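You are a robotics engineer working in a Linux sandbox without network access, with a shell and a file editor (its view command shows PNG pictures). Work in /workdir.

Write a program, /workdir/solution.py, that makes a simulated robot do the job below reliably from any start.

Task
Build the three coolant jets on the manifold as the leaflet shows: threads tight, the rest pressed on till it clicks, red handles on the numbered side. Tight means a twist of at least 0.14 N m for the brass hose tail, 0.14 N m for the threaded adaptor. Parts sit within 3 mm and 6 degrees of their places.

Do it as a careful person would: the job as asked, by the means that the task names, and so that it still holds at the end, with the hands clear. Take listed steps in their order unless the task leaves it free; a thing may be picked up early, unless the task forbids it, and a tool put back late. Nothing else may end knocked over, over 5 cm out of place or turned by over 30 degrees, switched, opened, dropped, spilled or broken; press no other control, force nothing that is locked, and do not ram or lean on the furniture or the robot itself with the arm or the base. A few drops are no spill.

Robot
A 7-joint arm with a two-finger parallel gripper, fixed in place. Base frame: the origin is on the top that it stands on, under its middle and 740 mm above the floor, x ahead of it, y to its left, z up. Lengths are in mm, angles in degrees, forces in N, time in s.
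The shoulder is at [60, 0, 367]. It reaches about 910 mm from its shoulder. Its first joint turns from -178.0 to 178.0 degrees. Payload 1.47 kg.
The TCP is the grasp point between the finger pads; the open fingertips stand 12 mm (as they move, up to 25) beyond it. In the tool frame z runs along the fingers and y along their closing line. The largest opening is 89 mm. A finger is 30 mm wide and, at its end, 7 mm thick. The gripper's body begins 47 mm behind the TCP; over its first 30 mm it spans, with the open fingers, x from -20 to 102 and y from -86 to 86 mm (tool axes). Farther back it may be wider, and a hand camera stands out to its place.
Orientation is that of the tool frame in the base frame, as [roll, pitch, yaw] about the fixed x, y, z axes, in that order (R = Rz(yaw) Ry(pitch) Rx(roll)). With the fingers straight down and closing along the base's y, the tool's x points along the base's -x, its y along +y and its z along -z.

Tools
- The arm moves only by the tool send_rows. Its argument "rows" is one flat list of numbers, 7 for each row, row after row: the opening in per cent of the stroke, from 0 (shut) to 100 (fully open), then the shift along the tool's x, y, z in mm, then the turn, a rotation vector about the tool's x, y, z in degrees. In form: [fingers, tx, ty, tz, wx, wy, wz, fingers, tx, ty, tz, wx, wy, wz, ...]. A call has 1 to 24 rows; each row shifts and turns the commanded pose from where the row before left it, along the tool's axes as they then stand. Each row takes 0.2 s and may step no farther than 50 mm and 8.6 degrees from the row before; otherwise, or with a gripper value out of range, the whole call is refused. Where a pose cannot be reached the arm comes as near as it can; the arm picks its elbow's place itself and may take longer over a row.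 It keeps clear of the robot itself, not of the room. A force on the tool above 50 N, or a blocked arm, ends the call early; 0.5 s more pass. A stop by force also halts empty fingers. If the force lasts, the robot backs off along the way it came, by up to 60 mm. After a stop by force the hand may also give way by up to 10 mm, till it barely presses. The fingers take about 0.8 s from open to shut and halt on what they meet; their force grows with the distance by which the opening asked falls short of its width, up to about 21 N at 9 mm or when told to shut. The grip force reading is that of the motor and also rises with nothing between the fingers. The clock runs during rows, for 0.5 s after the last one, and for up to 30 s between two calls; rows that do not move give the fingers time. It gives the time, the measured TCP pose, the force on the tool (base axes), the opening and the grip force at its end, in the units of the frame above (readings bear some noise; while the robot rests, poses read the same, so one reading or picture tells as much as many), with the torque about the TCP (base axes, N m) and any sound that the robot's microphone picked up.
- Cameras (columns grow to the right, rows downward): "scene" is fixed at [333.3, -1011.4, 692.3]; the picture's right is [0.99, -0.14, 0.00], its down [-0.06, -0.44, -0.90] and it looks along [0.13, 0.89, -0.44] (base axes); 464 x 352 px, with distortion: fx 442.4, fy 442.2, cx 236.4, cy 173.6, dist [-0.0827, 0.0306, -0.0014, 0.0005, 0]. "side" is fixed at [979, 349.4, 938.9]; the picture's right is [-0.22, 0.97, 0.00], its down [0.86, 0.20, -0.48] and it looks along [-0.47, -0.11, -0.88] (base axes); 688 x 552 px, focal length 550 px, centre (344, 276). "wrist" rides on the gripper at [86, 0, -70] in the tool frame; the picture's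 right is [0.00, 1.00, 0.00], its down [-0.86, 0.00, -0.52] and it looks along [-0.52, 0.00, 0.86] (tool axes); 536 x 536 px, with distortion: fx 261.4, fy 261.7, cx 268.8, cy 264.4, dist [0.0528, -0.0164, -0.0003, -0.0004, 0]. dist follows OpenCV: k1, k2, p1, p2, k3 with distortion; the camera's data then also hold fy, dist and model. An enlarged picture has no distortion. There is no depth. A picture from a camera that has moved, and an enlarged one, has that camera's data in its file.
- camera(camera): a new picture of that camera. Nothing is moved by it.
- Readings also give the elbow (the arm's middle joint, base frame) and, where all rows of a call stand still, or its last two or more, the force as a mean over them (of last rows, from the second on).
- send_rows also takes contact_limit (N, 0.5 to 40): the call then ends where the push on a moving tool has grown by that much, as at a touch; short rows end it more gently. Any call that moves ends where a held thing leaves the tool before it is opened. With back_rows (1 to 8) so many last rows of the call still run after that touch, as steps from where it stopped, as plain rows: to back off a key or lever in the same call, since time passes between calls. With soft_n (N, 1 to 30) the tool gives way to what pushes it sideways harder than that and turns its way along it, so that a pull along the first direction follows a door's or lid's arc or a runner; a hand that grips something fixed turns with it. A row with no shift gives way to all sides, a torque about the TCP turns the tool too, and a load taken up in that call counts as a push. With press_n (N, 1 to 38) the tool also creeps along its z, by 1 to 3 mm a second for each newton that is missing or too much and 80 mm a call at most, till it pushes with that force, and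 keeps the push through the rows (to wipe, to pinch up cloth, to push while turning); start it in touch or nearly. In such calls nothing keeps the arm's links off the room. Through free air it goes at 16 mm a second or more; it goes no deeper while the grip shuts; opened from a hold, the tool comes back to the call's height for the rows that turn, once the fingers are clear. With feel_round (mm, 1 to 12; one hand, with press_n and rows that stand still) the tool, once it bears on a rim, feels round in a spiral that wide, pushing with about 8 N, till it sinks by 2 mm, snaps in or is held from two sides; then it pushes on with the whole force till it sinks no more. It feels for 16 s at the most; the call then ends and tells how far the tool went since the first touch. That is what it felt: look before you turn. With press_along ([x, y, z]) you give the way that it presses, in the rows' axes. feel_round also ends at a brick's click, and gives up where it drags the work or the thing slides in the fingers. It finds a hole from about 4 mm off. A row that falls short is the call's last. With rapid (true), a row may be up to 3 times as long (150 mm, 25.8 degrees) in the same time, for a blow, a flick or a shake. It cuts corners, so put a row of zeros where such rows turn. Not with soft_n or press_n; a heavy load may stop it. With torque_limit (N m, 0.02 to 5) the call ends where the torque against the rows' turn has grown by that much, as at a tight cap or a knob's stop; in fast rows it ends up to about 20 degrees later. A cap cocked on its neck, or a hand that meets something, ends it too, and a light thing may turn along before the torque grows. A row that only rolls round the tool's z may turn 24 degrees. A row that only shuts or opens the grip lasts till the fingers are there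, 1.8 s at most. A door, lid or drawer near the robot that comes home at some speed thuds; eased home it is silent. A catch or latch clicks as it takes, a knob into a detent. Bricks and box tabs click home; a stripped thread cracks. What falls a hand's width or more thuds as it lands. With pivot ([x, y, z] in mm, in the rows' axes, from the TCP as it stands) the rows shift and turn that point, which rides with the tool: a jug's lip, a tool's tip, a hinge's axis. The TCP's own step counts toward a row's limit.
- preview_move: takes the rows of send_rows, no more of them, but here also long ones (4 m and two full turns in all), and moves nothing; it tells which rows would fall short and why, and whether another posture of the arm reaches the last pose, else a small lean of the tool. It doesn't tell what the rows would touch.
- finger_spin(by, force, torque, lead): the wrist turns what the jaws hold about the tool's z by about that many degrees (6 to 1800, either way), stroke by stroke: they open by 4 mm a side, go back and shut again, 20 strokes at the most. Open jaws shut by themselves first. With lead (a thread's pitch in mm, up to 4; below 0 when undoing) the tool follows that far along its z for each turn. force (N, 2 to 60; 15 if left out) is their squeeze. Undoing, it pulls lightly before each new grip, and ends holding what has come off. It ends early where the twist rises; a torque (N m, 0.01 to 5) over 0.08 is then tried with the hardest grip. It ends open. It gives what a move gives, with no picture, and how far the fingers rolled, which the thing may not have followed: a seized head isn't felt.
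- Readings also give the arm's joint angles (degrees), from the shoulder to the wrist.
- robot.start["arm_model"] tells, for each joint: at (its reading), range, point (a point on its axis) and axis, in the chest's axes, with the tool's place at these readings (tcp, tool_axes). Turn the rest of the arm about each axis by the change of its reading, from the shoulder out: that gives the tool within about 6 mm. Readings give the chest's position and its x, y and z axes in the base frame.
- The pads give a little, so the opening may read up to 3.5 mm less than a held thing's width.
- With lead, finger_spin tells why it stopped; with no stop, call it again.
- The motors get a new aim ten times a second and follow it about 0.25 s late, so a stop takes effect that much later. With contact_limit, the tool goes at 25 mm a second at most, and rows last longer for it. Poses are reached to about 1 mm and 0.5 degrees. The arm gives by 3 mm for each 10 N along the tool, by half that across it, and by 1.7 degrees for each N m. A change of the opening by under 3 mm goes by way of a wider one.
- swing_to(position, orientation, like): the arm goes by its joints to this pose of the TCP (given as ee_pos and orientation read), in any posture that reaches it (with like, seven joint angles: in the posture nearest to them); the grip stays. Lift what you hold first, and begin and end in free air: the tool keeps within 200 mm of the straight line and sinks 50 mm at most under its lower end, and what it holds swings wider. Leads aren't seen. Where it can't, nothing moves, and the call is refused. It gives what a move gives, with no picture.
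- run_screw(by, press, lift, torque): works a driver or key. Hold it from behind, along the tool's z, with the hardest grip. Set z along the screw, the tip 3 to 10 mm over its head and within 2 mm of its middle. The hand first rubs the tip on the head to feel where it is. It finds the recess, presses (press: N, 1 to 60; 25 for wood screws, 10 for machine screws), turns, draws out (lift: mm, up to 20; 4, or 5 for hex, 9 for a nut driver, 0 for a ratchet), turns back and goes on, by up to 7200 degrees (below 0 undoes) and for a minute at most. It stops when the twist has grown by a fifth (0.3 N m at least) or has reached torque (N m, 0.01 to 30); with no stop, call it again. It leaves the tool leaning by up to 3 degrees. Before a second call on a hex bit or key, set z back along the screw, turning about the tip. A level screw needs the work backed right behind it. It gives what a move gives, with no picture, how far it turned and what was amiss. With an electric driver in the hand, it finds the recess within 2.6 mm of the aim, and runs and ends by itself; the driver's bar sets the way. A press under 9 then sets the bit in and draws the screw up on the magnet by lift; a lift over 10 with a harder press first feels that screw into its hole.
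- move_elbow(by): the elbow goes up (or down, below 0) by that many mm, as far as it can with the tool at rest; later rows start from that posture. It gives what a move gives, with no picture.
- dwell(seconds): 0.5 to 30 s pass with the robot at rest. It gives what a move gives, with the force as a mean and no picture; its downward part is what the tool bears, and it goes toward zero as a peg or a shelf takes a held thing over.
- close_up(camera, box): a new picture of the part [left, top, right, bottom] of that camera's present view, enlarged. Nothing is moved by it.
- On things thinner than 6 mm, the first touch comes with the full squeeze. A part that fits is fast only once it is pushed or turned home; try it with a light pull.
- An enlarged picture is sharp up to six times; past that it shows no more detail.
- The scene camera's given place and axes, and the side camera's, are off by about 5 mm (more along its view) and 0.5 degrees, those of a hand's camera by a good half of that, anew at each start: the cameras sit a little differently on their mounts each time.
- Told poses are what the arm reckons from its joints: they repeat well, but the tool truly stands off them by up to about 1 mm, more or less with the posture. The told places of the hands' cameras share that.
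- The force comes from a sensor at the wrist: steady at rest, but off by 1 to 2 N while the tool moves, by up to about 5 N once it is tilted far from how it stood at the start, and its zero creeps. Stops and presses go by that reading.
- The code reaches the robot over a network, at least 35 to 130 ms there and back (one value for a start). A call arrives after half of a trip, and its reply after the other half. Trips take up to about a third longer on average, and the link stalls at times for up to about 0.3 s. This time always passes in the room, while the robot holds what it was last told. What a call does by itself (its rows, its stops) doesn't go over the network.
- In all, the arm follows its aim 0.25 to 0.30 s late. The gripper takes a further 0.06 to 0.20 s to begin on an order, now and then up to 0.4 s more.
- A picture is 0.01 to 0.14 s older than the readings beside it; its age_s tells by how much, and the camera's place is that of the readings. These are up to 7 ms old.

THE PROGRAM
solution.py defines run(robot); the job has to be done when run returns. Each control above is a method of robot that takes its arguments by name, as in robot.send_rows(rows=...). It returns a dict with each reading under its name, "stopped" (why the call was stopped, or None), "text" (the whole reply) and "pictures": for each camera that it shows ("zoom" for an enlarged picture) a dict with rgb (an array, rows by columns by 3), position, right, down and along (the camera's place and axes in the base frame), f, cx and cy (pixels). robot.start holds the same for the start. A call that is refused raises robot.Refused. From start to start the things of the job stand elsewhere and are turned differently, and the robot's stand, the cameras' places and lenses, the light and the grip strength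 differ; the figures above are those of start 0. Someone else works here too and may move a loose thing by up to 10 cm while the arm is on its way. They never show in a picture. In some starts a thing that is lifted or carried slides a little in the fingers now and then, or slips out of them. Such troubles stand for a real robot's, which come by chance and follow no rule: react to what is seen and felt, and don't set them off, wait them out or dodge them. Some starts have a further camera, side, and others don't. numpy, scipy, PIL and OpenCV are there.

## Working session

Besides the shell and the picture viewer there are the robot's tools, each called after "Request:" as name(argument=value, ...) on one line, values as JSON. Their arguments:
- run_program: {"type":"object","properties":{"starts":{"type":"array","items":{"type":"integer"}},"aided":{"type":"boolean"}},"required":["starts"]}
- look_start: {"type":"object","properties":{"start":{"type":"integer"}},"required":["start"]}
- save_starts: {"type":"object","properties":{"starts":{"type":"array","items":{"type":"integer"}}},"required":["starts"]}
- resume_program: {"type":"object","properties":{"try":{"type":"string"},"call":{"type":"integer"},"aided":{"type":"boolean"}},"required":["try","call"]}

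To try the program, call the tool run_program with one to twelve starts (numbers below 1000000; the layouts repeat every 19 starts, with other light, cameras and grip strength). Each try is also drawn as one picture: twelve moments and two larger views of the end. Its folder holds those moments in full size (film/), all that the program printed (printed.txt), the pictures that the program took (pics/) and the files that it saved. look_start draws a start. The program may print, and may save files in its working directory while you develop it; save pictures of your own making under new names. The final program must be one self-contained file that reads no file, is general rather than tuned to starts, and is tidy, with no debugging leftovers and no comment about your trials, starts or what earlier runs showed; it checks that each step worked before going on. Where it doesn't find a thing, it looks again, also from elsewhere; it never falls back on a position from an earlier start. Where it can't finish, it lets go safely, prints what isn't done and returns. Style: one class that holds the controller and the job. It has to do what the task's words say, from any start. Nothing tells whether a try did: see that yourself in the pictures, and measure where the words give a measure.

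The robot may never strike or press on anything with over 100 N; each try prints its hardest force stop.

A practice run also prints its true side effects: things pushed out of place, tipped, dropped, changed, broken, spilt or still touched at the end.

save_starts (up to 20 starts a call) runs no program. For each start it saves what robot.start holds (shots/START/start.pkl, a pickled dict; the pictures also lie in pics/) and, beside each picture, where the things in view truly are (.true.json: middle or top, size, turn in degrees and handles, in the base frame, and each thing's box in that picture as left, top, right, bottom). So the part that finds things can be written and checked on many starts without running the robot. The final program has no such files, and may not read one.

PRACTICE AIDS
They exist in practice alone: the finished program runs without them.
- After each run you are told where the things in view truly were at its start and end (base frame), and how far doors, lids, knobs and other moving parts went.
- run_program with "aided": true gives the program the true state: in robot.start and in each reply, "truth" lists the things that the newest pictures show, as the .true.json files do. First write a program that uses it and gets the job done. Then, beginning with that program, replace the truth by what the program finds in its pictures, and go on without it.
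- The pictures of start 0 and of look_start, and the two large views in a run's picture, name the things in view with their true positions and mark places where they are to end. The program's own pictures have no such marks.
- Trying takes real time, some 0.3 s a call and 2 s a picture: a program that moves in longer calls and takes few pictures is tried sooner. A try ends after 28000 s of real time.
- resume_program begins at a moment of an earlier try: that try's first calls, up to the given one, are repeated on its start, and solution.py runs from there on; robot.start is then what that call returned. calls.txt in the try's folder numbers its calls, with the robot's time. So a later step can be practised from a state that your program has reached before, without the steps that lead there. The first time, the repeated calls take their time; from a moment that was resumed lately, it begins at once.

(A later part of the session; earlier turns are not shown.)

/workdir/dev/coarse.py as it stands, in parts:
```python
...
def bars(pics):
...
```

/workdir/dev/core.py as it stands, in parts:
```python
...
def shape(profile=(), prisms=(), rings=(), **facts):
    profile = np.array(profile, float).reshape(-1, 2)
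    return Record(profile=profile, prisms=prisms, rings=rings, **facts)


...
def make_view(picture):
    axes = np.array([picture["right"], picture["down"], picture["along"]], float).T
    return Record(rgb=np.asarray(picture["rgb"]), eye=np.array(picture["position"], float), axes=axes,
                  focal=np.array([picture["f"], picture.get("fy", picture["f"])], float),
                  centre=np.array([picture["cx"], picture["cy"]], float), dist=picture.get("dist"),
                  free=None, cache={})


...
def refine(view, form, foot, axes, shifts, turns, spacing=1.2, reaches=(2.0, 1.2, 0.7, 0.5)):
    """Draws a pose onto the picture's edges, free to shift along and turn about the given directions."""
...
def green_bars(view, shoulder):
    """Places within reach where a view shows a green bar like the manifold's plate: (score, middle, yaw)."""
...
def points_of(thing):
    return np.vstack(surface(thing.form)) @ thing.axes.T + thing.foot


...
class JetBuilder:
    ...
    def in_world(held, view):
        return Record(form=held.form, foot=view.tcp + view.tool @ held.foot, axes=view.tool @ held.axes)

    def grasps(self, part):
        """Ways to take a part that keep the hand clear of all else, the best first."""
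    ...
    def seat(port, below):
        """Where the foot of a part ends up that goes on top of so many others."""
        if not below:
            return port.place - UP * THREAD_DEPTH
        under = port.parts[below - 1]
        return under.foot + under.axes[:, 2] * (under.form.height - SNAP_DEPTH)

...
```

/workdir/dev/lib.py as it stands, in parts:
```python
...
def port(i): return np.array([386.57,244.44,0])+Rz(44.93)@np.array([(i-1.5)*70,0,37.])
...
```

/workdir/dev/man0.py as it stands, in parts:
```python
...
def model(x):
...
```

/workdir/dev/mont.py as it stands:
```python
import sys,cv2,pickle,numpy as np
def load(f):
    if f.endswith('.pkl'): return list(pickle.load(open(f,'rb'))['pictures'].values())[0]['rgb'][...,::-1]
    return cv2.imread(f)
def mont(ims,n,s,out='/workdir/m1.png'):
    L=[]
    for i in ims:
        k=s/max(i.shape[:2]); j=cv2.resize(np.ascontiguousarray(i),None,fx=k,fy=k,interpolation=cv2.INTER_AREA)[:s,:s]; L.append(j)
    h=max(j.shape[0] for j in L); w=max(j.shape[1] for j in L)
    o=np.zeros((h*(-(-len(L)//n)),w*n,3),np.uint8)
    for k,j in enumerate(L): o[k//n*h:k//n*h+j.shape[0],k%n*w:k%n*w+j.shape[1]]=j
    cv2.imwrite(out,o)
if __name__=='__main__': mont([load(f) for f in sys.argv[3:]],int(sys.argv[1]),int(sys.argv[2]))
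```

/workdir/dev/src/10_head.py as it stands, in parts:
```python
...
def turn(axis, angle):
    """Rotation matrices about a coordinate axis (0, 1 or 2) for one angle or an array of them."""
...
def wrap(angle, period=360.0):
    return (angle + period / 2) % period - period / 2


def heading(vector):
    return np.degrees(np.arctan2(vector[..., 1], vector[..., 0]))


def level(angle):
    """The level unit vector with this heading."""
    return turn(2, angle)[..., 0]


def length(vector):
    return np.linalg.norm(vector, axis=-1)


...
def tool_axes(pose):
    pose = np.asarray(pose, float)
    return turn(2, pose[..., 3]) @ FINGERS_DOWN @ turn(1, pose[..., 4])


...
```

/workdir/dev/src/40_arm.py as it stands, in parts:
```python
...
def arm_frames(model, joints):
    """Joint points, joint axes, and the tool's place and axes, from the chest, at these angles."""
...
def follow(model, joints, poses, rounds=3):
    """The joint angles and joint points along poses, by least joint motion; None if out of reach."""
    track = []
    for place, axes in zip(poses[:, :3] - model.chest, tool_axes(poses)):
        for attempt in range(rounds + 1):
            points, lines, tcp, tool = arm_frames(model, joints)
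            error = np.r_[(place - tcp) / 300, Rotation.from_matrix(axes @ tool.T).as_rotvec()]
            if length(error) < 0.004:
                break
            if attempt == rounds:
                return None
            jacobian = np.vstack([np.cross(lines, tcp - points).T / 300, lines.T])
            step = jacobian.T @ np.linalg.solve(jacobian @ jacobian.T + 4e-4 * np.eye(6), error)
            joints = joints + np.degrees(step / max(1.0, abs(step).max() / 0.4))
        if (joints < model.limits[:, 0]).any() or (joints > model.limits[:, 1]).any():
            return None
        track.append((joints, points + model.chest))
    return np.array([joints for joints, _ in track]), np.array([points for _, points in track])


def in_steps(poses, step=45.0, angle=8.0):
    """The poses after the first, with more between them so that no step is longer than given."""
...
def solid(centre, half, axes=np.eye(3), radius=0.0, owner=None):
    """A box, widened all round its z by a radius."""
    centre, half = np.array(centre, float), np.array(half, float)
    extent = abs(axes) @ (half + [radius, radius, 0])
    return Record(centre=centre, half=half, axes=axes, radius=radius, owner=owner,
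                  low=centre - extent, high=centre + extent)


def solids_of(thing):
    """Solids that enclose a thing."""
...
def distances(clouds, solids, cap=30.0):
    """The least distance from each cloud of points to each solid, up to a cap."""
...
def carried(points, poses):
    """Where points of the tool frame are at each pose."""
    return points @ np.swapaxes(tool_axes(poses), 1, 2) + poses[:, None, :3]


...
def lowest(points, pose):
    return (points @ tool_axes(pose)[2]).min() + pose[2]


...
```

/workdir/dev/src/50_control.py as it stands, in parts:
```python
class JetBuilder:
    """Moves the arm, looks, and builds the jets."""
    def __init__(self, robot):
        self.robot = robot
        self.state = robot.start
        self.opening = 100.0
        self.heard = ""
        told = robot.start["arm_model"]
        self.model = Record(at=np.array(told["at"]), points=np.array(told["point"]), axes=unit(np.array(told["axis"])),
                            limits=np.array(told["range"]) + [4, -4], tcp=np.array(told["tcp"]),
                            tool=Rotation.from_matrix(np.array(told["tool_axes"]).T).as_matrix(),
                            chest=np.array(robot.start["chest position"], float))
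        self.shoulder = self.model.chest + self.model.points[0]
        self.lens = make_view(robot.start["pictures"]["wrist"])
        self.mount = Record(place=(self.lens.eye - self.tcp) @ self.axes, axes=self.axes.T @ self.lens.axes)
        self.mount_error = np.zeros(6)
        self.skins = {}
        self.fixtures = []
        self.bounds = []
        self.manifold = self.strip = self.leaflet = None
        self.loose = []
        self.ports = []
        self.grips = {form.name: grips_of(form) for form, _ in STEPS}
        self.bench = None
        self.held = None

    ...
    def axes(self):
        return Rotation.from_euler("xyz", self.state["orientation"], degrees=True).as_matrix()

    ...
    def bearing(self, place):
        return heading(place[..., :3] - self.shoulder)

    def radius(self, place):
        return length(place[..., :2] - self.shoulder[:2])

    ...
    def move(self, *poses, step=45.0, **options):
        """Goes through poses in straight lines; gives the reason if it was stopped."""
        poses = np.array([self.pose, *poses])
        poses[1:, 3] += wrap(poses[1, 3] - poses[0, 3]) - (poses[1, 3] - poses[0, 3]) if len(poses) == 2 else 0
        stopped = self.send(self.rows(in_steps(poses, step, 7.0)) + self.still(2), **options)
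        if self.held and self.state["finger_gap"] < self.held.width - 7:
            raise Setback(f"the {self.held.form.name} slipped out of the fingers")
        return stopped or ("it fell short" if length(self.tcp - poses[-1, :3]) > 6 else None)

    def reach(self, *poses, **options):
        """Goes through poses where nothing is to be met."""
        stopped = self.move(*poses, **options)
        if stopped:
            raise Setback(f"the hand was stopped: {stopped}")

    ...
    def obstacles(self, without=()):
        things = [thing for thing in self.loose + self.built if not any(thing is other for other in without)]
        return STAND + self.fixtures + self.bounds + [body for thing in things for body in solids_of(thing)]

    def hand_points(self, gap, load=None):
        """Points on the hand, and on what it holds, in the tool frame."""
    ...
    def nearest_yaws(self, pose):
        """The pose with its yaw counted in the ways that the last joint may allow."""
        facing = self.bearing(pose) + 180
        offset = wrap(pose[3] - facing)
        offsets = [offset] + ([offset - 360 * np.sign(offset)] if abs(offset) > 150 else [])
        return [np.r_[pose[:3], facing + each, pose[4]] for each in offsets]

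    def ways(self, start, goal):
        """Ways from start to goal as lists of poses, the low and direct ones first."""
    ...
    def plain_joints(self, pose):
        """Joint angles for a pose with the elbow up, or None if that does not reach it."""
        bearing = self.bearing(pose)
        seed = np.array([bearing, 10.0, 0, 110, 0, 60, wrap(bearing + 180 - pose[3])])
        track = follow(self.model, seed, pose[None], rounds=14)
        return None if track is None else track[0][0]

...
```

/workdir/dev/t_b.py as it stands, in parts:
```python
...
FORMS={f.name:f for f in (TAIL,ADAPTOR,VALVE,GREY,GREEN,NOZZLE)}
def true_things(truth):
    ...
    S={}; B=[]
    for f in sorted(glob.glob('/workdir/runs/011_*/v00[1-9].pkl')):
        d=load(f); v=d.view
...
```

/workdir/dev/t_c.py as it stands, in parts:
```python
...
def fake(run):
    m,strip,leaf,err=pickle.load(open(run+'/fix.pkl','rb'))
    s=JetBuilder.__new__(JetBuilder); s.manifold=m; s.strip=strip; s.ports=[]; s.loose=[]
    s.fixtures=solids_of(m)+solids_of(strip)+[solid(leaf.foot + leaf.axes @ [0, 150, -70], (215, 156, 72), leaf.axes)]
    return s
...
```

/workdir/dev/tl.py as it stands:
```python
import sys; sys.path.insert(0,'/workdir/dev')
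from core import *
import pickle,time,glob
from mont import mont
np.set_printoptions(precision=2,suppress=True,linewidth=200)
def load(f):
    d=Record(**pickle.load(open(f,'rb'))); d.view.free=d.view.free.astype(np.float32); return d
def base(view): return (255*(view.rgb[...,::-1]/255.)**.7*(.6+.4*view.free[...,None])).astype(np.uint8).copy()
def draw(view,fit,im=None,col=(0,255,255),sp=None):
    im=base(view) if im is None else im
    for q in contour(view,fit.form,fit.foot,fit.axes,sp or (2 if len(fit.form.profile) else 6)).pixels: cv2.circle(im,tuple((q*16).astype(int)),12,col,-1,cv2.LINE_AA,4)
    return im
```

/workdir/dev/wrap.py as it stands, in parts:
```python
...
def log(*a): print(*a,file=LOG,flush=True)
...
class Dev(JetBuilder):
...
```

Request:
run_program(starts=[0], aided=true)

```text
start 0: the program ran to its end; ended at 568 s after 146 calls; force stops 0; side effects: none; picture: runs/012_start0/film.png
truly, at the start (base frame, mm): brass hose tail middle [272.0, 298.0, 23.0], turned -43.0 degrees; threaded adaptor middle [488.0, 112.0, 18.0], turned 27.0 degrees; threaded adaptor middle [224.0, -17.0, 18.0], turned 42.0 degrees; threaded adaptor middle [722.0, 423.0, 18.0], turned -60.0 degrees; coolant valve middle [372.0, 303.0, 25.0], turned 23.0 degrees; coolant valve middle [243.0, 76.0, 25.0], turned 172.0 degrees; coolant valve middle [357.0, 38.0, 25.0], turned 20.0 degrees; long grey hose piece middle [248.0, 228.0, 26.0], turned -33.0 degrees; long grey hose piece middle [164.0, -104.0, 26.0], turned -154.0 degrees; long grey hose piece middle [282.0, 21.0, 26.0], turned -132.0 degrees; short green hose piece middle [564.0, 328.0, 16.0], turned 102.0 degrees; short green hose piece middle [585.0, 448.0, 16.0], turned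 -13.0 degrees; short green hose piece middle [547.0, 551.0, 16.0], turned 122.0 degrees; yellow nozzle middle [506.0, 402.0, 19.0], turned 159.0 degrees; yellow nozzle middle [646.0, 463.0, 19.0], turned -15.0 degrees; yellow nozzle middle [671.0, 292.0, 19.0], turned 113.0 degrees
truly, at the end (base frame, mm): brass hose tail middle [311.0, 170.0, 49.0], turned -134.0 degrees; threaded adaptor middle [361.0, 219.0, 44.0], turned -13.0 degrees; threaded adaptor middle [224.0, -17.0, 18.0], turned 42.0 degrees; threaded adaptor middle [722.0, 423.0, 18.0], turned -60.0 degrees; coolant valve middle [372.0, 303.0, 25.0], turned 23.0 degrees; coolant valve middle [243.0, 76.0, 25.0], turned 172.0 degrees; coolant valve middle [357.0, 38.0, 25.0], turned 20.0 degrees; long grey hose piece middle [248.0, 228.0, 26.0], turned -33.0 degrees; long grey hose piece middle [164.0, -104.0, 26.0], turned -154.0 degrees; long grey hose piece middle [282.0, 21.0, 26.0], turned -132.0 degrees; short green hose piece middle [564.0, 328.0, 16.0], turned 102.0 degrees; short green hose piece middle [585.0, 448.0, 16.0], turned -13.0 degrees; short green hose piece middle [547.0, 551.0, 16.0], turned 122.0 degrees; yellow nozzle middle [506.0, 402.0, 19.0], turned 159.0 degrees; yellow nozzle middle [646.0, 463.0, 19.0], turned -15.0 degrees; yellow nozzle middle [671.0, 292.0, 19.0], turned 113.0 degrees
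Not done: the threaded adaptor at port 2, and all that follows.
```

```bash
cd /workdir; cut -c1-330 runs/012_start0/log.txt
```

```text
man [386.4 244.7   0. ] 45.02 [0.66, -2.0, -5.49, -0.12, 0.19, -0.18] strip 0.94 leaflet 0.79
search v7..12 loose 16 lacking []
== brass hose tail 0 #41 t=127
   #48 send_rows [273.0, 299.3, 37.3] [0.5, -0.4, 0.1] 46.0 []
 pick v13 #50 [272.8 299.    0. ] 0.91 err [0.8 1.  0.3] yaw 17/-43.0 tilt 0.0/0 | pose [226.7   0. ] gt 0 direct gap 25.0 foot [ 0.3 -0.1 37. ]
 held v14 0.64 moved [-1.7  0.3 -0.1] err [ 0.6  0.9 -0.2] yaw -75/-135.0 tilt 0.8/1
   #55 send_rows [314.0, 170.0, 72.6] [0.4, -0.1, -0.1] 25.0 ['stopped in row 4: the force on the tool changed by as much as was asked; the commanded pose now lies']
   #56 send_rows [311.2, 169.8, 67.1] [0.6, 0.3, 1.5] 25.0 ['the tool went since the first touch: [-2.5, 0.0, -5.5]', 'stopped in row 4: it sank and bears again, or is held from two sides; the commanded pose is now the ']
 top v15 #59 (4.3, 0.88, array([-0.4, -0.1, -0.4]), 'err [1.2 0.4 0.6] yaw 45/-135.0 tilt 0.0/0')
   #62 send_rows [311.4, 170.4, 66.7] [0.5, -0.3, 0.1] 37.4 []
   #63 finger_spin [311.7, 169.5, 63.5] [0.2, -0.4, 0.0] 37.4 ['fingers rolled: 1030.0', 'strokes: 7']
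 top v16 #67 (1.0, 0.92, array([-0.5, -0. , -0.6]), 'err [1.2 0.4 0.3] yaw 35/-85.0 tilt 0.0/0')
   #70 send_rows [312.5, 169.8, 63.9] [0.3, -0.3, 0.3] 37.4 []
   #71 finger_spin [310.7, 169.6, 63.5] [0.5, -0.4, 0.3] 37.4 ['fingers rolled: 33.0', 'strokes: 3', 'stopped: the twist at the wrist rose to the torque asked for']
 top v17 #75 (0.7, 0.92, array([-0.3, -0.1, -0.3]), 'err [1.2 0.4 1. ] yaw 46/-134.0 tilt 0.0/0')
== threaded adaptor 1 #75 t=281
   #82 send_rows [488.3, 112.5, 36.8] [0.2, -0.2, 0.4] 45.6 []
 pick v18 #84 [488.8 112.3   0. ] 0.84 err [0.8 0.3 0.2] yaw 27/27.0 tilt 0.0/0 | pose [176.8   0. ] gt 0 direct gap 25.0 foot [ 0.7 -0.  36.8]
 held v19 0.74 moved [-1.7  0.8 -0.3] err [ 1.3 -0.4  0.5] yaw -15/-15.0 tilt 1.9/2
   #89 send_rows [362.5, 220.0, 72.6] [0.5, 0.0, 0.9] 25.0 ['stopped in row 4: the force on the tool changed by as much as was asked; the commanded pose now lies']
   #90 send_rows [359.7, 220.1, 66.9] [1.2, -0.6, 0.9] 24.6 ['the tool went since the first touch: [-2.9, -0.7, -5.4]', 'stopped in row 4: it sank and bears again, or is held from two sides; the commanded pose is now the ']
 top v20 #93 (4.4, 0.86, array([-0.2, -0.2, -0.1]), 'err [0.7 1.  0.6] yaw 45/-15.0 tilt 0.0/0')
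   #96 send_rows [360.9, 219.5, 67.7] [0.3, -0.3, 0.6] 37.4 []
   #97 finger_spin [360.2, 219.5, 63.7] [0.5, -0.3, 0.5] 37.4 ['fingers rolled: 940.0', 'strokes: 6']
 top v21 #99 (0.7, 0.88, array([-0.4, -0.2,  0.3]), 'err [ 0.7  1.  -0. ] yaw 5/125.0 tilt 0.0/0')
   #102 send_rows [361.2, 219.7, 63.9] [0.3, -0.2, 0.6] 37.4 []
   #103 finger_spin [360.4, 219.5, 62.7] [0.3, -0.2, 0.2] 37.4 ['fingers rolled: 134.0', 'strokes: 3', 'stopped: the twist at the wrist rose to the torque asked for']
 top v22 #107 (-0.1, 0.89, array([-0.5, -0.4,  0.5]), 'err [0.7 1.  0.2] yaw 47/-13.0 tilt 0.0/0')
== threaded adaptor 2 #107 t=413
>>> Trying again, as no way was found to take a threaded adaptor.
   #112 send_rows [360.1, 219.3, 144.2] [0.4, -0.1, 0.6] 45.6 []
search v23..22 loose 14 lacking []
>>> Trying again, as no way was found to take a threaded adaptor.
   #116 send_rows [360.2, 219.3, 174.4] [0.6, -0.2, 0.4] 45.6 []
search v23..22 loose 14 lacking []
>>> Trying again, as no way was found to take a threaded adaptor.
   #120 send_rows [359.8, 219.1, 204.5] [0.5, -0.1, 0.3] 45.6 []
search v23..22 loose 14 lacking []
>>> Trying again, as no way was found to take a threaded adaptor.
   #124 send_rows [360.3, 219.4, 234.5] [0.4, -0.4, 0.3] 45.6 []
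search v23..22 loose 14 lacking []
>>> Trying again, as no way was found to take a threaded adaptor.
   #128 send_rows [360.1, 219.3, 264.4] [0.4, -0.2, 0.3] 45.6 []
search v23..22 loose 14 lacking []
>>> Trying again, as no way was found to take a threaded adaptor.
   #132 send_rows [359.9, 219.2, 294.6] [0.5, 0.0, 0.3] 45.6 []
search v23..22 loose 14 lacking []
>>> Trying again, as no way was found to take a threaded adaptor.
   #136 send_rows [359.9, 219.4, 324.2] [0.6, -0.2, 0.3] 45.6 []
search v23..22 loose 14 lacking []
>>> Trying again, as no way was found to take a threaded adaptor.
   #140 send_rows [359.9, 219.7, 354.7] [0.4, 0.0, 0.2] 45.6 []
search v23..22 loose 14 lacking []
>>> Trying again, as no way was found to take a threaded adaptor.
   #144 send_rows [360.1, 219.9, 384.2] [0.3, -0.4, 0.3] 45.6 []
search v23..22 loose 14 lacking []
>>> Trying again, as no way was found to take a threaded adaptor.
>>> Not done: the threaded adaptor at port 2, and all that follows.
real 538.4283623695374 sim 567.5
```

```bash
cd /workdir/dev; cat > mock.py <<'E'
from t_b import *
import json,core
MAN=pickle.load(open('/workdir/dev/man0.pkl','rb'))
def layout(n):
    T={}
    for f in glob.glob(f'/workdir/shots/{n}/pics/*.true.json'):
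        j=json.load(open(f)); j=j if isinstance(j,list) else j.get('things',j)
        for t in j: T[(t['name'],tuple(t['centre']))]=t
    return list(T.values())
if __name__=='__main__':
    print(type(MAN)); print(MAN[0] if not isinstance(MAN,dict) else list(MAN.items())[:2]); print([len(layout(n)) for n in range(19)])
E
python3 mock.py
```

```text
<class 'numpy.ndarray'>
386.5709258427257
[16, 16, 16, 16, 16, 16, 16, 16, 16, 16, 16, 16, 16, 16, 16, 16, 16, 16, 16]
```

```bash
cd /workdir/dev; cat > mock.py <<'E'
from t_b import *
import json,core,os
np.set_printoptions(precision=1,suppress=True,linewidth=200)
def layout(n):
    T={}
    for f in glob.glob(f'/workdir/shots/{n}/pics/*.true.json'):
        j=json.load(open(f)); j=j if isinstance(j,list) else j.get('things',j)
        for t in j: T[(t['name'],tuple(t['centre']))]=t
    return list(T.values())
def start(n): return pickle.load(open(f'/workdir/shots/{n}/start.pkl','rb'))
if not os.path.exists('mans.pkl'):
    M={}
    for n in range(19):
        st=start(n); bars=sorted([b for p in st['pictures'].values() for b in green_bars(make_view(p),np.array([60,0,367.]))],key=lambda b:-b[0])
        _,mid,yaw=bars[0]; yaw=round(yaw/45)*45.
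        if (level(yaw)@(mid-[60,0,0])<0)!=(n==13): yaw+=180
        M[n]=(mid,wrap(yaw))
    for r in glob.glob('/workdir/runs/011_*'):
        m=pickle.load(open(r+'/fix.pkl','rb'))[0]; M[int(r.split('start')[1])%19]=(m.foot,heading(m.axes[:,0]))
    pickle.dump(M,open('mans.pkl','wb'))
MANS=pickle.load(open('mans.pkl','rb'))
class Robot:
    class Refused(Exception): pass
    def __init__(s,n): s.start=start(n)
class Mock(JetBuilder):
    """planning only: moves are perfect, pictures tell the truth"""
    def __init__(s,n):
        super().__init__(Robot(n)); s.state=dict(s.state); s.notes=[]
        foot,yaw=MANS[n]; ax=turn(2,yaw); s.manifold=Record(form=MANIFOLD,foot=foot,axes=ax); s.strip=Record(form=STRIP,foot=foot-ax[:,1]*98.8,axes=ax)
        lf=Record(foot=foot+ax@[10,200,0],axes=ax@turn(0,60))
        s.fixtures=solids_of(s.manifold)+solids_of(s.strip)+[solid(lf.foot+lf.axes@[0,150,-70],(215,156,72),lf.axes)]
        along=(s.shoulder-foot)@ax[:,0]
        s.bounds=[solid(foot+ax@[0,600,0],(2000,200,2000),ax)]+[solid(foot+ax[:,0]*side*(max(590,side*along+250)+200),(200,2000,2000),ax) for side in (1,-1)]
        s.ports=[Record(place=foot+ax@[x,0,z],parts=[]) for x,z,_ in MANIFOLD.rings]
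        for t,j in zip(true_things(layout(n)),layout(n)):
            if t.axes is None: t.axes=turn(2,44.5)@turn(1,97); t.foot=t.c-t.axes[:,2]*23.3
            s.loose.append(t)
        s.bench=ConvexHull(np.vstack([points_of(t) for t in (s.manifold,*s.loose)])[:,:2]).equations
        s.take_posture(s.bearing(foot))
    def put(s,pose,joints):
        s.state.update({'ee_pos':pose[:3].copy(),'orientation':Rotation.from_matrix(tool_axes(pose)).as_euler('xyz',degrees=True),'joint angles':joints})
    def take_posture(s,b):
        s.notes.append('POSTURE')
        pose=np.r_[(s.shoulder+400*level(b))[:2],400,b+180,10]; s.put(pose,s.plain_joints(pose))
    def move(s,*poses,step=45,**k):
        poses=np.array([s.pose,*poses])
        if len(poses)==2: poses[1,3]=poses[0,3]+wrap(poses[1,3]-poses[0,3])
        d=in_steps(poses,25,7); tr=follow(s.model,s.joints,d,5)
        if tr is None: return 'IK'
        s.put(d[-1],tr[0][-1])
    def set_gap(s,gap):
        s.state['finger_gap']=gap if gap else s.last.grip.width
    def approach(s,part):
        s.last=super().approach(part); return s.last
    def pick(s,part):
        t=time.time(); super().pick(part); g=s.last
        if not s.held.direct or time.time()-t>2: s.notes.append('%s r%.0f gt%d t%d %.0fs'%(part.form.name[-7:],s.radius(part.foot),g.grip.tilt,g.pose[4],time.time()-t))
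    def allowed(s,p): return True
    def snap(s,*a,**k): return Record(tcp=s.tcp,tool=s.axes)
    def notice(s,v): pass
    def check_held(s,v): return 1
    def search(s,n): pass
    def set_in(s,p): s.reach(p)
    def press_on(s,p): s.reach(p)
    def secure(s,port): port.parts[-1].foot=s.seat(port,len(port.parts)-1)
    def call(s,*a,**k): return {}
    def recover(s,p): pass
def play(n):
    s=Mock(n); s.notes=[]; t=time.time()
    core.refine=lambda v,f,foot,axes,*a,**k: Record(score=0)
    core.print=lambda m: s.notes.append(m)
    ok=all(s.add(s.ports[k],form) for form,ks in STEPS for k in ks)
    out=[]; [out.append(x) for x in s.notes if x not in out]
    print(n,'OK' if ok else 'FAIL','%.0fs'%(time.time()-t),out,flush=True); return s
if __name__=='__main__':
    for n in (map(int,sys.argv[1:]) if sys.argv[1:] else range(19)): play(n)
E
cat > t_f.py <<'E'
from mock import *
s=Mock(0); p=min(s.loose,key=lambda p:length(p.foot-[224,-17,0]))
print(s.model.limits.T)
for g in islice(s.grasps(p),4):
    print(g.pose,g.hover,s.plain_joints(g.pose),s.plain_joints(g.hover))
for pose in ([224,-17,37,174,0],[224,-17,100,174,0],[224,-17,37,174,-20],[300,-17,37,174,0]):
    pose=np.array(pose,float); print(s.plain_joints(pose))
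    j=s.plain_joints(pose)
    if j is not None: print(arm_frames(s.model,j)[0]+s.model.chest)
E
python3 t_f.py
```

```text
[[-171. -112. -171.    1. -171.  -91. -171.]
 [ 171.  114.  171.  177.  171.  174.  171.]]
[223.4 -17.1  38.8 192.  -24. ] [223.4 -17.1 100.8 192.  -24. ] [ -4.1  14.    0.5 166.9 -16.4  23.2   0.9] [ -3.7  -5.8   2.9 169.7  -7.6  39.8  -6. ]
[223.6 -16.5  38.8 132.  -24. ] [223.6 -16.5 100.8 132.  -24. ] [ -6.5  13.8  -4.3 167.4  40.6  23.7  -3.6] [-10.3  -7.9  -7.3 172.   18.   38.1  14.3]
[223.4 -17.1  34.8 192.  -24. ] [223.4 -17.1  96.8 192.  -24. ] [ -3.9  15.3   0.1 166.5 -17.   22.3   1.4] [ -3.8  -4.5   2.9 169.7  -8.   38.6  -5.7]
[223.6 -16.5  34.8 132.  -24. ] [223.6 -16.5  96.8 132.  -24. ] [ -6.6  15.1  -3.8 166.9  42.2  23.1  -5. ] [ -9.9  -6.5  -7.3 171.9  18.9  37.   13.6]
None
None
[ -6.   13.   -0.  169.8   0.   17.2   0. ]
[[ 60.    0.1 367.1]
 [ 60.    0.1 367.1]
 [125.6  -6.8 652.6]
 [176.5 -12.2 640.8]
 [236.9 -18.4 294.9]
 [236.9 -18.4 294.9]
 [274.9 -22.4 177.8]]
[ -4.1  16.3  -0.  171.2  -0.1  -7.5   2. ]
[[ 60.    0.1 367.1]
 [ 60.    0.1 367.1]
 [142.2  -5.8 648.2]
 [192.5  -9.4 633.5]
 [224.2 -11.7 283.8]
 [224.2 -11.7 283.8]
 [300.  -17.  186.8]]
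```

```bash
cd /workdir/dev; cat > t_f.py <<'E'
from mock import *
s=Mock(0); p=min(s.loose,key=lambda p:length(p.foot-[224,-17,0]))
s.go(np.array([360,219,114,135,0.]))
s.state['finger_gap']=46
for g in islice(s.grasps(p),2):
    print(g.pose,g.hover,s.pose,s.joints)
    start,solids=s.pose,s.obstacles(); points=s.hand_points(46); goal=s.nearest_yaws(g.hover)[0]
    floor = min(TRAVEL_FLOOR, lowest(points, start), lowest(points, goal)) - 4
    ends = distances(carried(points, np.array([start, goal])), solids, 14)
    needed = ends.min(0) - 2 * (ends.min(0) > 2.5) - 0.01
    for way in list(s.ways(start,goal))[:7]:
        clouds = carried(points, in_steps(np.array(way), 20.0, 10.0))
        D=distances(clouds, solids, 14)
        tr=follow(s.model,s.joints,in_steps(np.array(way+[g.pose]),25,10))
        if tr is not None:
            angles,pts=tr
            links = pts[:, 5, None] + (pts[:, 3] - pts[:, 5])[:, None] * np.linspace(0, 1, 7)[:, None]
            d=distances(links, solids, cap=60); elbow=(pts[:,3]-s.shoulder)[:,:2]
        print(len(way),clouds[...,2].min()<floor,np.where((D<needed).any(0))[0],None if tr is None else (d.min().round(),d.min(0).argmin(),angles[-1],length(elbow).max().round(),angles[:,3].max().round()))
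E
python3 t_f.py
```

```text
[223.6 -16.5  38.8 132.  -24. ] [223.6 -16.5 100.8 132.  -24. ] [360. 219. 114. 135.  -0.] [ 26.2   8.4   9.3 149.6  -3.7  22.1  83.9]
2 False [] (np.int64(60), np.int64(0), array([ -2.6,  14.1,  -7.6, 167.1,  42.7,  24.4,  -5.1]), np.float64(122.0), np.float64(173.0))
4 False [] (np.int64(60), np.int64(0), array([ -1.2,  14.1,  -8.7, 167.1,  43.3,  24.6,  -5.5]), np.float64(122.0), np.float64(173.0))
7 False [] (np.int64(60), np.int64(0), array([ -7.9,  13.8,  -3. , 167.4,  40.1,  23.5,  -3.3]), np.float64(121.0), np.float64(172.0))
5 False [] (np.int64(60), np.int64(0), array([ -8.5,  13.8,  -2.6, 167.4,  39.9,  23.4,  -3.1]), np.float64(121.0), np.float64(172.0))
4 False [] (np.int64(60), np.int64(0), array([  4.5,  14.5, -13.6, 166.7,  46. ,  25.6,  -7.4]), np.float64(124.0), np.float64(173.0))
7 False [] (np.int64(60), np.int64(0), array([ -2.1,  14.1,  -8. , 167.1,  42.9,  24.5,  -5.2]), np.float64(122.0), np.float64(172.0))
5 False [] (np.int64(60), np.int64(0), array([ -3.3,  14. ,  -6.9, 167.2,  42.4,  24.3,  -4.8]), np.float64(122.0), np.float64(172.0))
[223.4 -17.1  38.8 192.  -24. ] [223.4 -17.1 100.8 192.  -24. ] [360. 219. 114. 135.  -0.] [ 26.2   8.4   9.3 149.6  -3.7  22.1  83.9]
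2 False [] (np.int64(60), np.int64(0), array([  0.3,  14. ,  -2.9, 167. , -13.5,  22.9,  -1.1]), np.float64(122.0), np.float64(170.0))
4 False [] (np.int64(60), np.int64(0), array([  0.8,  14. ,  -3.3, 167. , -13.1,  22.9,  -1.4]), np.float64(122.0), np.float64(170.0))
7 False [] (np.int64(60), np.int64(0), array([ -2.7,  14. ,  -0.6, 166.9, -15.5,  23.1,   0.3]), np.float64(122.0), np.float64(170.0))
5 False [] (np.int64(60), np.int64(0), array([ -2.6,  14. ,  -0.7, 166.9, -15.4,  23.1,   0.2]), np.float64(122.0), np.float64(170.0))
4 False [] (np.int64(60), np.int64(0), array([  5.7,  14. ,  -7. , 167.1,  -9.8,  22.7,  -3.7]), np.float64(122.0), np.float64(170.0))
7 False [] (np.int64(60), np.int64(0), array([  1.5,  14. ,  -3.8, 167. , -12.7,  22.9,  -1.7]), np.float64(122.0), np.float64(170.0))
5 False [] (np.int64(60), np.int64(0), array([  1.7,  14. ,  -4. , 167. , -12.5,  22.9,  -1.8]), np.float64(122.0), np.float64(170.0))
```

```bash
cd /workdir; sed -n 104,118p runs/012_start0/calls.txt | cut -c1-150; cd dev; python3 - <<'E'
from tl import *
d=load('/workdir/runs/012_start0/v022.pkl')
for p in d.loose: print(p.form,p.foot,round(p.axes[2,2],2),round(p.score,2))
print(d.built)
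E
```

```text
104 408.4 s send_rows
105 408.5 s preview_move
106 412.8 s send_rows
107 412.9 s close_up
108 414.8 s send_rows
109 431.9 s send_rows
110 433.8 s send_rows
111 435.4 s send_rows
112 437.6 s send_rows
113 452.4 s send_rows
114 454.1 s send_rows
115 455.6 s send_rows
116 457.9 s send_rows
117 470.2 s send_rows
118 471.8 s send_rows
coolant valve [243.42  72.9   -0.  ] 1.0 0.74
coolant valve [370.47 307.83   0.  ] 1.0 0.74
long grey hose piece [248.31 228.98  -0.  ] 1.0 0.81
threaded adaptor [224.78 -16.74   0.  ] 1.0 0.85
long grey hose piece [282.85  21.65   0.  ] 1.0 0.84
coolant valve [355.69  41.78   0.  ] 1.0 0.74
long grey hose piece [ 164.44 -103.55    0.  ] 1.0 0.85
short green hose piece [548.   552.11   0.  ] 1.0 0.86
short green hose piece [586.72 448.78   0.  ] 1.0 0.89
yellow nozzle [506.97 401.71   0.  ] 1.0 0.87
short green hose piece [565.3  328.87   0.  ] 1.0 0.82
threaded adaptor [722.88 423.15   0.  ] 1.0 0.82
yellow nozzle [647.36 463.86   0.  ] 1.0 0.97
yellow nozzle [672.02 291.97   0.  ] 1.0 0.9
[[namespace(form='brass hose tail', foot=array([312.2 , 170.43,  26.  ]), axes=array([[ 0.69, -0.72,  0.  ],
       [ 0.72,  0.69,  0.  ],
       [ 0.  ,  0.  ,  1.  ]]), tight=True)], [namespace(form='threaded adaptor', foot=array([361.68, 219.95,  26.7 ]), axes=array([[ 1.  , -0.09,  0.  ],
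       [ 0.09,  1.  ,  0.  ],
       [ 0.  ,  0.  ,  1.  ]]), tight=True)], [], []]
```

```bash
cd /workdir; cat > solution.py <<'E'
import sys
sys.path.insert(0,'/workdir/dev')
from wrap import *
def run(robot):
    st=robot.start; log(st['text'][:600])
    r=robot.dwell(seconds=.5); log(r['text'])
    real=st; s0=pickle.load(open('/workdir/shots/0/start.pkl','rb')); robot.start=s0
    s=Dev(robot); s.state=r; s.opening=50
    p0=s.pose; rng=np.random.default_rng(0)
    for k in range(8):
        goal=p0+np.r_[rng.uniform(-25,25,2),rng.uniform(0,25),rng.uniform(-10,10),0]
        E=[]
        for j in range(3):
            s.move(goal); E.append((s.pose-goal).round(1).tolist())
        log(E)
    r=s.call('send_rows',rows=[50,0,0,0,0,0,0]); log(s.pose)
    for k in range(8):
        r=s.call('send_rows',rows=[50,.3,0,0,0,0,0,50,0,0,0,0,0,0]); log(s.pose,s.joints)
E
```

```text
(no output)
```

Request:
resume_program(try="012_start0", call=107, aided=true)

```text
start 0: the program ran to its end; ended at 454 s after 34 calls; force stops 0; side effects: none; picture: runs/013_start0/film.png
truly, at the start (base frame, mm): brass hose tail middle [272.0, 298.0, 23.0], turned -43.0 degrees; threaded adaptor middle [488.0, 112.0, 18.0], turned 27.0 degrees; threaded adaptor middle [224.0, -17.0, 18.0], turned 42.0 degrees; threaded adaptor middle [722.0, 423.0, 18.0], turned -60.0 degrees; coolant valve middle [372.0, 303.0, 25.0], turned 23.0 degrees; coolant valve middle [243.0, 76.0, 25.0], turned 172.0 degrees; coolant valve middle [357.0, 38.0, 25.0], turned 20.0 degrees; long grey hose piece middle [248.0, 228.0, 26.0], turned -33.0 degrees; long grey hose piece middle [164.0, -104.0, 26.0], turned -154.0 degrees; long grey hose piece middle [282.0, 21.0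, 26.0], turned -132.0 degrees; short green hose piece middle [564.0, 328.0, 16.0], turned 102.0 degrees; short green hose piece middle [585.0, 448.0, 16.0], turned -13.0 degrees; short green hose piece middle [547.0, 551.0, 16.0], turned 122.0 degrees; yellow nozzle middle [506.0, 402.0, 19.0], turned 159.0 degrees; yellow nozzle middle [646.0, 463.0, 19.0], turned -15.0 degrees; yellow nozzle middle [671.0, 292.0, 19.0], turned 113.0 degrees
truly, at the end (base frame, mm): brass hose tail middle [311.0, 170.0, 49.0], turned -134.0 degrees; threaded adaptor middle [361.0, 219.0, 44.0], turned -13.0 degrees; threaded adaptor middle [224.0, -17.0, 18.0], turned 42.0 degrees; threaded adaptor middle [722.0, 423.0, 18.0], turned -60.0 degrees; coolant valve middle [372.0, 303.0, 25.0], turned 23.0 degrees; coolant valve middle [243.0, 76.0, 25.0], turned 172.0 degrees; coolant valve middle [357.0, 38.0, 25.0], turned 20.0 degrees; long grey hose piece middle [248.0, 228.0, 26.0], turned -33.0 degrees; long grey hose piece middle [164.0, -104.0, 26.0], turned -154.0 degrees; long grey hose piece middle [282.0, 21.0, 26.0], turned -132.0 degrees; short green hose piece middle [564.0, 328.0, 16.0], turned 102.0 degrees; short green hose piece middle [585.0, 448.0, 16.0], turned -13.0 degrees; short green hose piece middle [547.0, 551.0, 16.0], turned 122.0 degrees; yellow nozzle middle [506.0, 402.0, 19.0], turned 159.0 degrees; yellow nozzle middle [646.0, 463.0, 19.0], turned -15.0 degrees; yellow nozzle middle [671.0, 292.0, 19.0], turned 113.0 degrees
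```

```bash
cd /workdir; cut -c1-200 runs/013_start0/log.txt
```

```text
4.34 times; it has an f, cx and cy of its own
time: 414.0
ee_pos: [360.5, 219.9, 114.5]
orientation: [179.8, 0.0, -85.2]
ft_force: [0.4, -0.1, 0.4]
mean force: [0.35, -0.09, 0.42]
ft_torque: [0.01, 0.06, 0.01]
finger_gap: 37.4
gripper_force: 0.1
joint angles: [137.6, -34.7, -107.6, 144.5, -58.0, 39.8, 162.7]
elbow: [226.9, -83.9, 599.0]
chest position: [0.0, 0.1, 367.1]
chest axes: [[1.0, 0.0, 0.0], [0.0, 1.0, 0.0], [0.0, 0.0, 1.0]]
[[-0.2, -0.5, -0.1, -0.0, 0.1], [-0.1, -0.5, -0.1, 0.1, 0.1], [0.2, 0.5, -0.2, 0.1, 0.1]]
[[-0.3, -0.0, 0.2, 0.1, -0.3], [-0.3, -0.0, 0.2, -0.4, 0.2], [0.5, -0.0, -0.1, 0.1, 0.2]]
[[-0.3, -0.2, 0.3, 0.1, -0.2], [-0.2, -0.2, 0.2, 0.1, -0.2], [0.6, 0.4, -0.2, -0.2, 0.2]]
[[-0.6, -0.2, -0.1, -0.1, 0.2], [0.0, 0.0, -0.1, -0.1, -0.3], [0.1, 0.1, -0.1, 0.4, 0.2]]
[[-0.1, -0.3, 0.3, -0.5, 0.1], [0.6, 0.4, 0.2, 0.3, -0.1], [-0.7, -0.5, -0.1, -0.2, -0.1]]
[[0.4, 0.2, 0.2, -0.0, -0.1], [0.1, -0.0, -0.1, -0.0, 0.3], [-0.0, -0.1, -0.1, -0.0, -0.2]]
[[-0.8, 0.4, -0.3, -0.1, -0.1], [0.8, -0.1, 0.5, 0.5, 0.2], [-0.5, 0.0, -0.7, -0.1, -0.1]]
[[0.0, 0.2, -0.0, 0.0, 0.1], [0.3, -0.0, 0.7, 0.0, 0.2], [0.0, -0.2, -0.3, 0.0, -0.3]]
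[369.9 227.2 131.4  92.6  -0.3]
[369.8 226.1 131.4  92.5  -0.3] [ 138.   -29.1 -106.5  143.7  -49.2   37.8  159. ]
[369.6 226.2 131.4  92.6  -0.3] [ 138.   -29.1 -106.5  143.8  -49.2   37.8  159. ]
[369.6 226.2 131.4  92.6  -0.3] [ 138.   -29.1 -106.5  143.8  -49.2   37.8  159. ]
[369.6 226.2 131.4  92.6  -0.3] [ 138.   -29.1 -106.5  143.8  -49.2   37.8  159. ]
[369.3 225.5 131.3  92.6  -0.3] [ 137.7  -29.  -106.4  143.9  -49.1   37.8  158.8]
[369.4 225.5 131.3  92.6  -0.3] [ 137.7  -29.1 -106.4  143.9  -49.1   37.8  158.8]
[369.4 225.5 131.3  92.6  -0.3] [ 137.7  -29.1 -106.4  143.9  -49.1   37.8  158.8]
[369.5 224.3 131.4  92.6  -0.3] [ 137.4  -29.  -106.2  144.1  -49.1   37.7  158.7]
```

```bash
cd /workdir/dev; cat > t_g.py <<'E'
from t_b import *
ims=[]
PORT=shape(rings=[(0,0,9.0)])
for n in (14,19):
    d=load('/workdir/runs/012_start0/v%03d.pkl'%n); v=d.view; s=JetBuilder.__new__(JetBuilder)
    s.held=d.held; s.held.form=FORMS[d.held.form]; im=base(v); ims.append(im.copy())
    draw(v,s.in_world(s.held,v),im,(255,255,0)); sc=s.check_held(v); draw(v,s.in_world(s.held,v),im); print(sc,s.held.foot,s.held.axes[:,2])
    m=d.manifold; place=m.foot+m.axes@[-105 if n==14 else -35,0,36]
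    draw(v,Record(form=PORT,foot=place,axes=np.eye(3)),im,(255,255,0),2)
    f=refine(v,PORT,place,np.eye(3),np.eye(3)[:2],[]); print(f.score,f.foot,place); draw(v,f,im,(0,0,255),2); ims.append(im)
for n in (13,15): ims.append(base(load('/workdir/runs/012_start0/v%03d.pkl'%n).view))
mont(ims,3,500)
E
python3 t_g.py
```

```text
0.6438208211841773 [-1.4   0.2  36.87] [ 0.01  0.01 -1.  ]
0.9639479100247943 [311.89 170.48  36.  ] [312.2  170.43  36.  ]
0.7365022838188445 [-1.    0.75 36.51] [ 0.03  0.   -1.  ]
0.9700126160945497 [361.46 219.75  36.  ] [361.68 219.95  36.  ]
```

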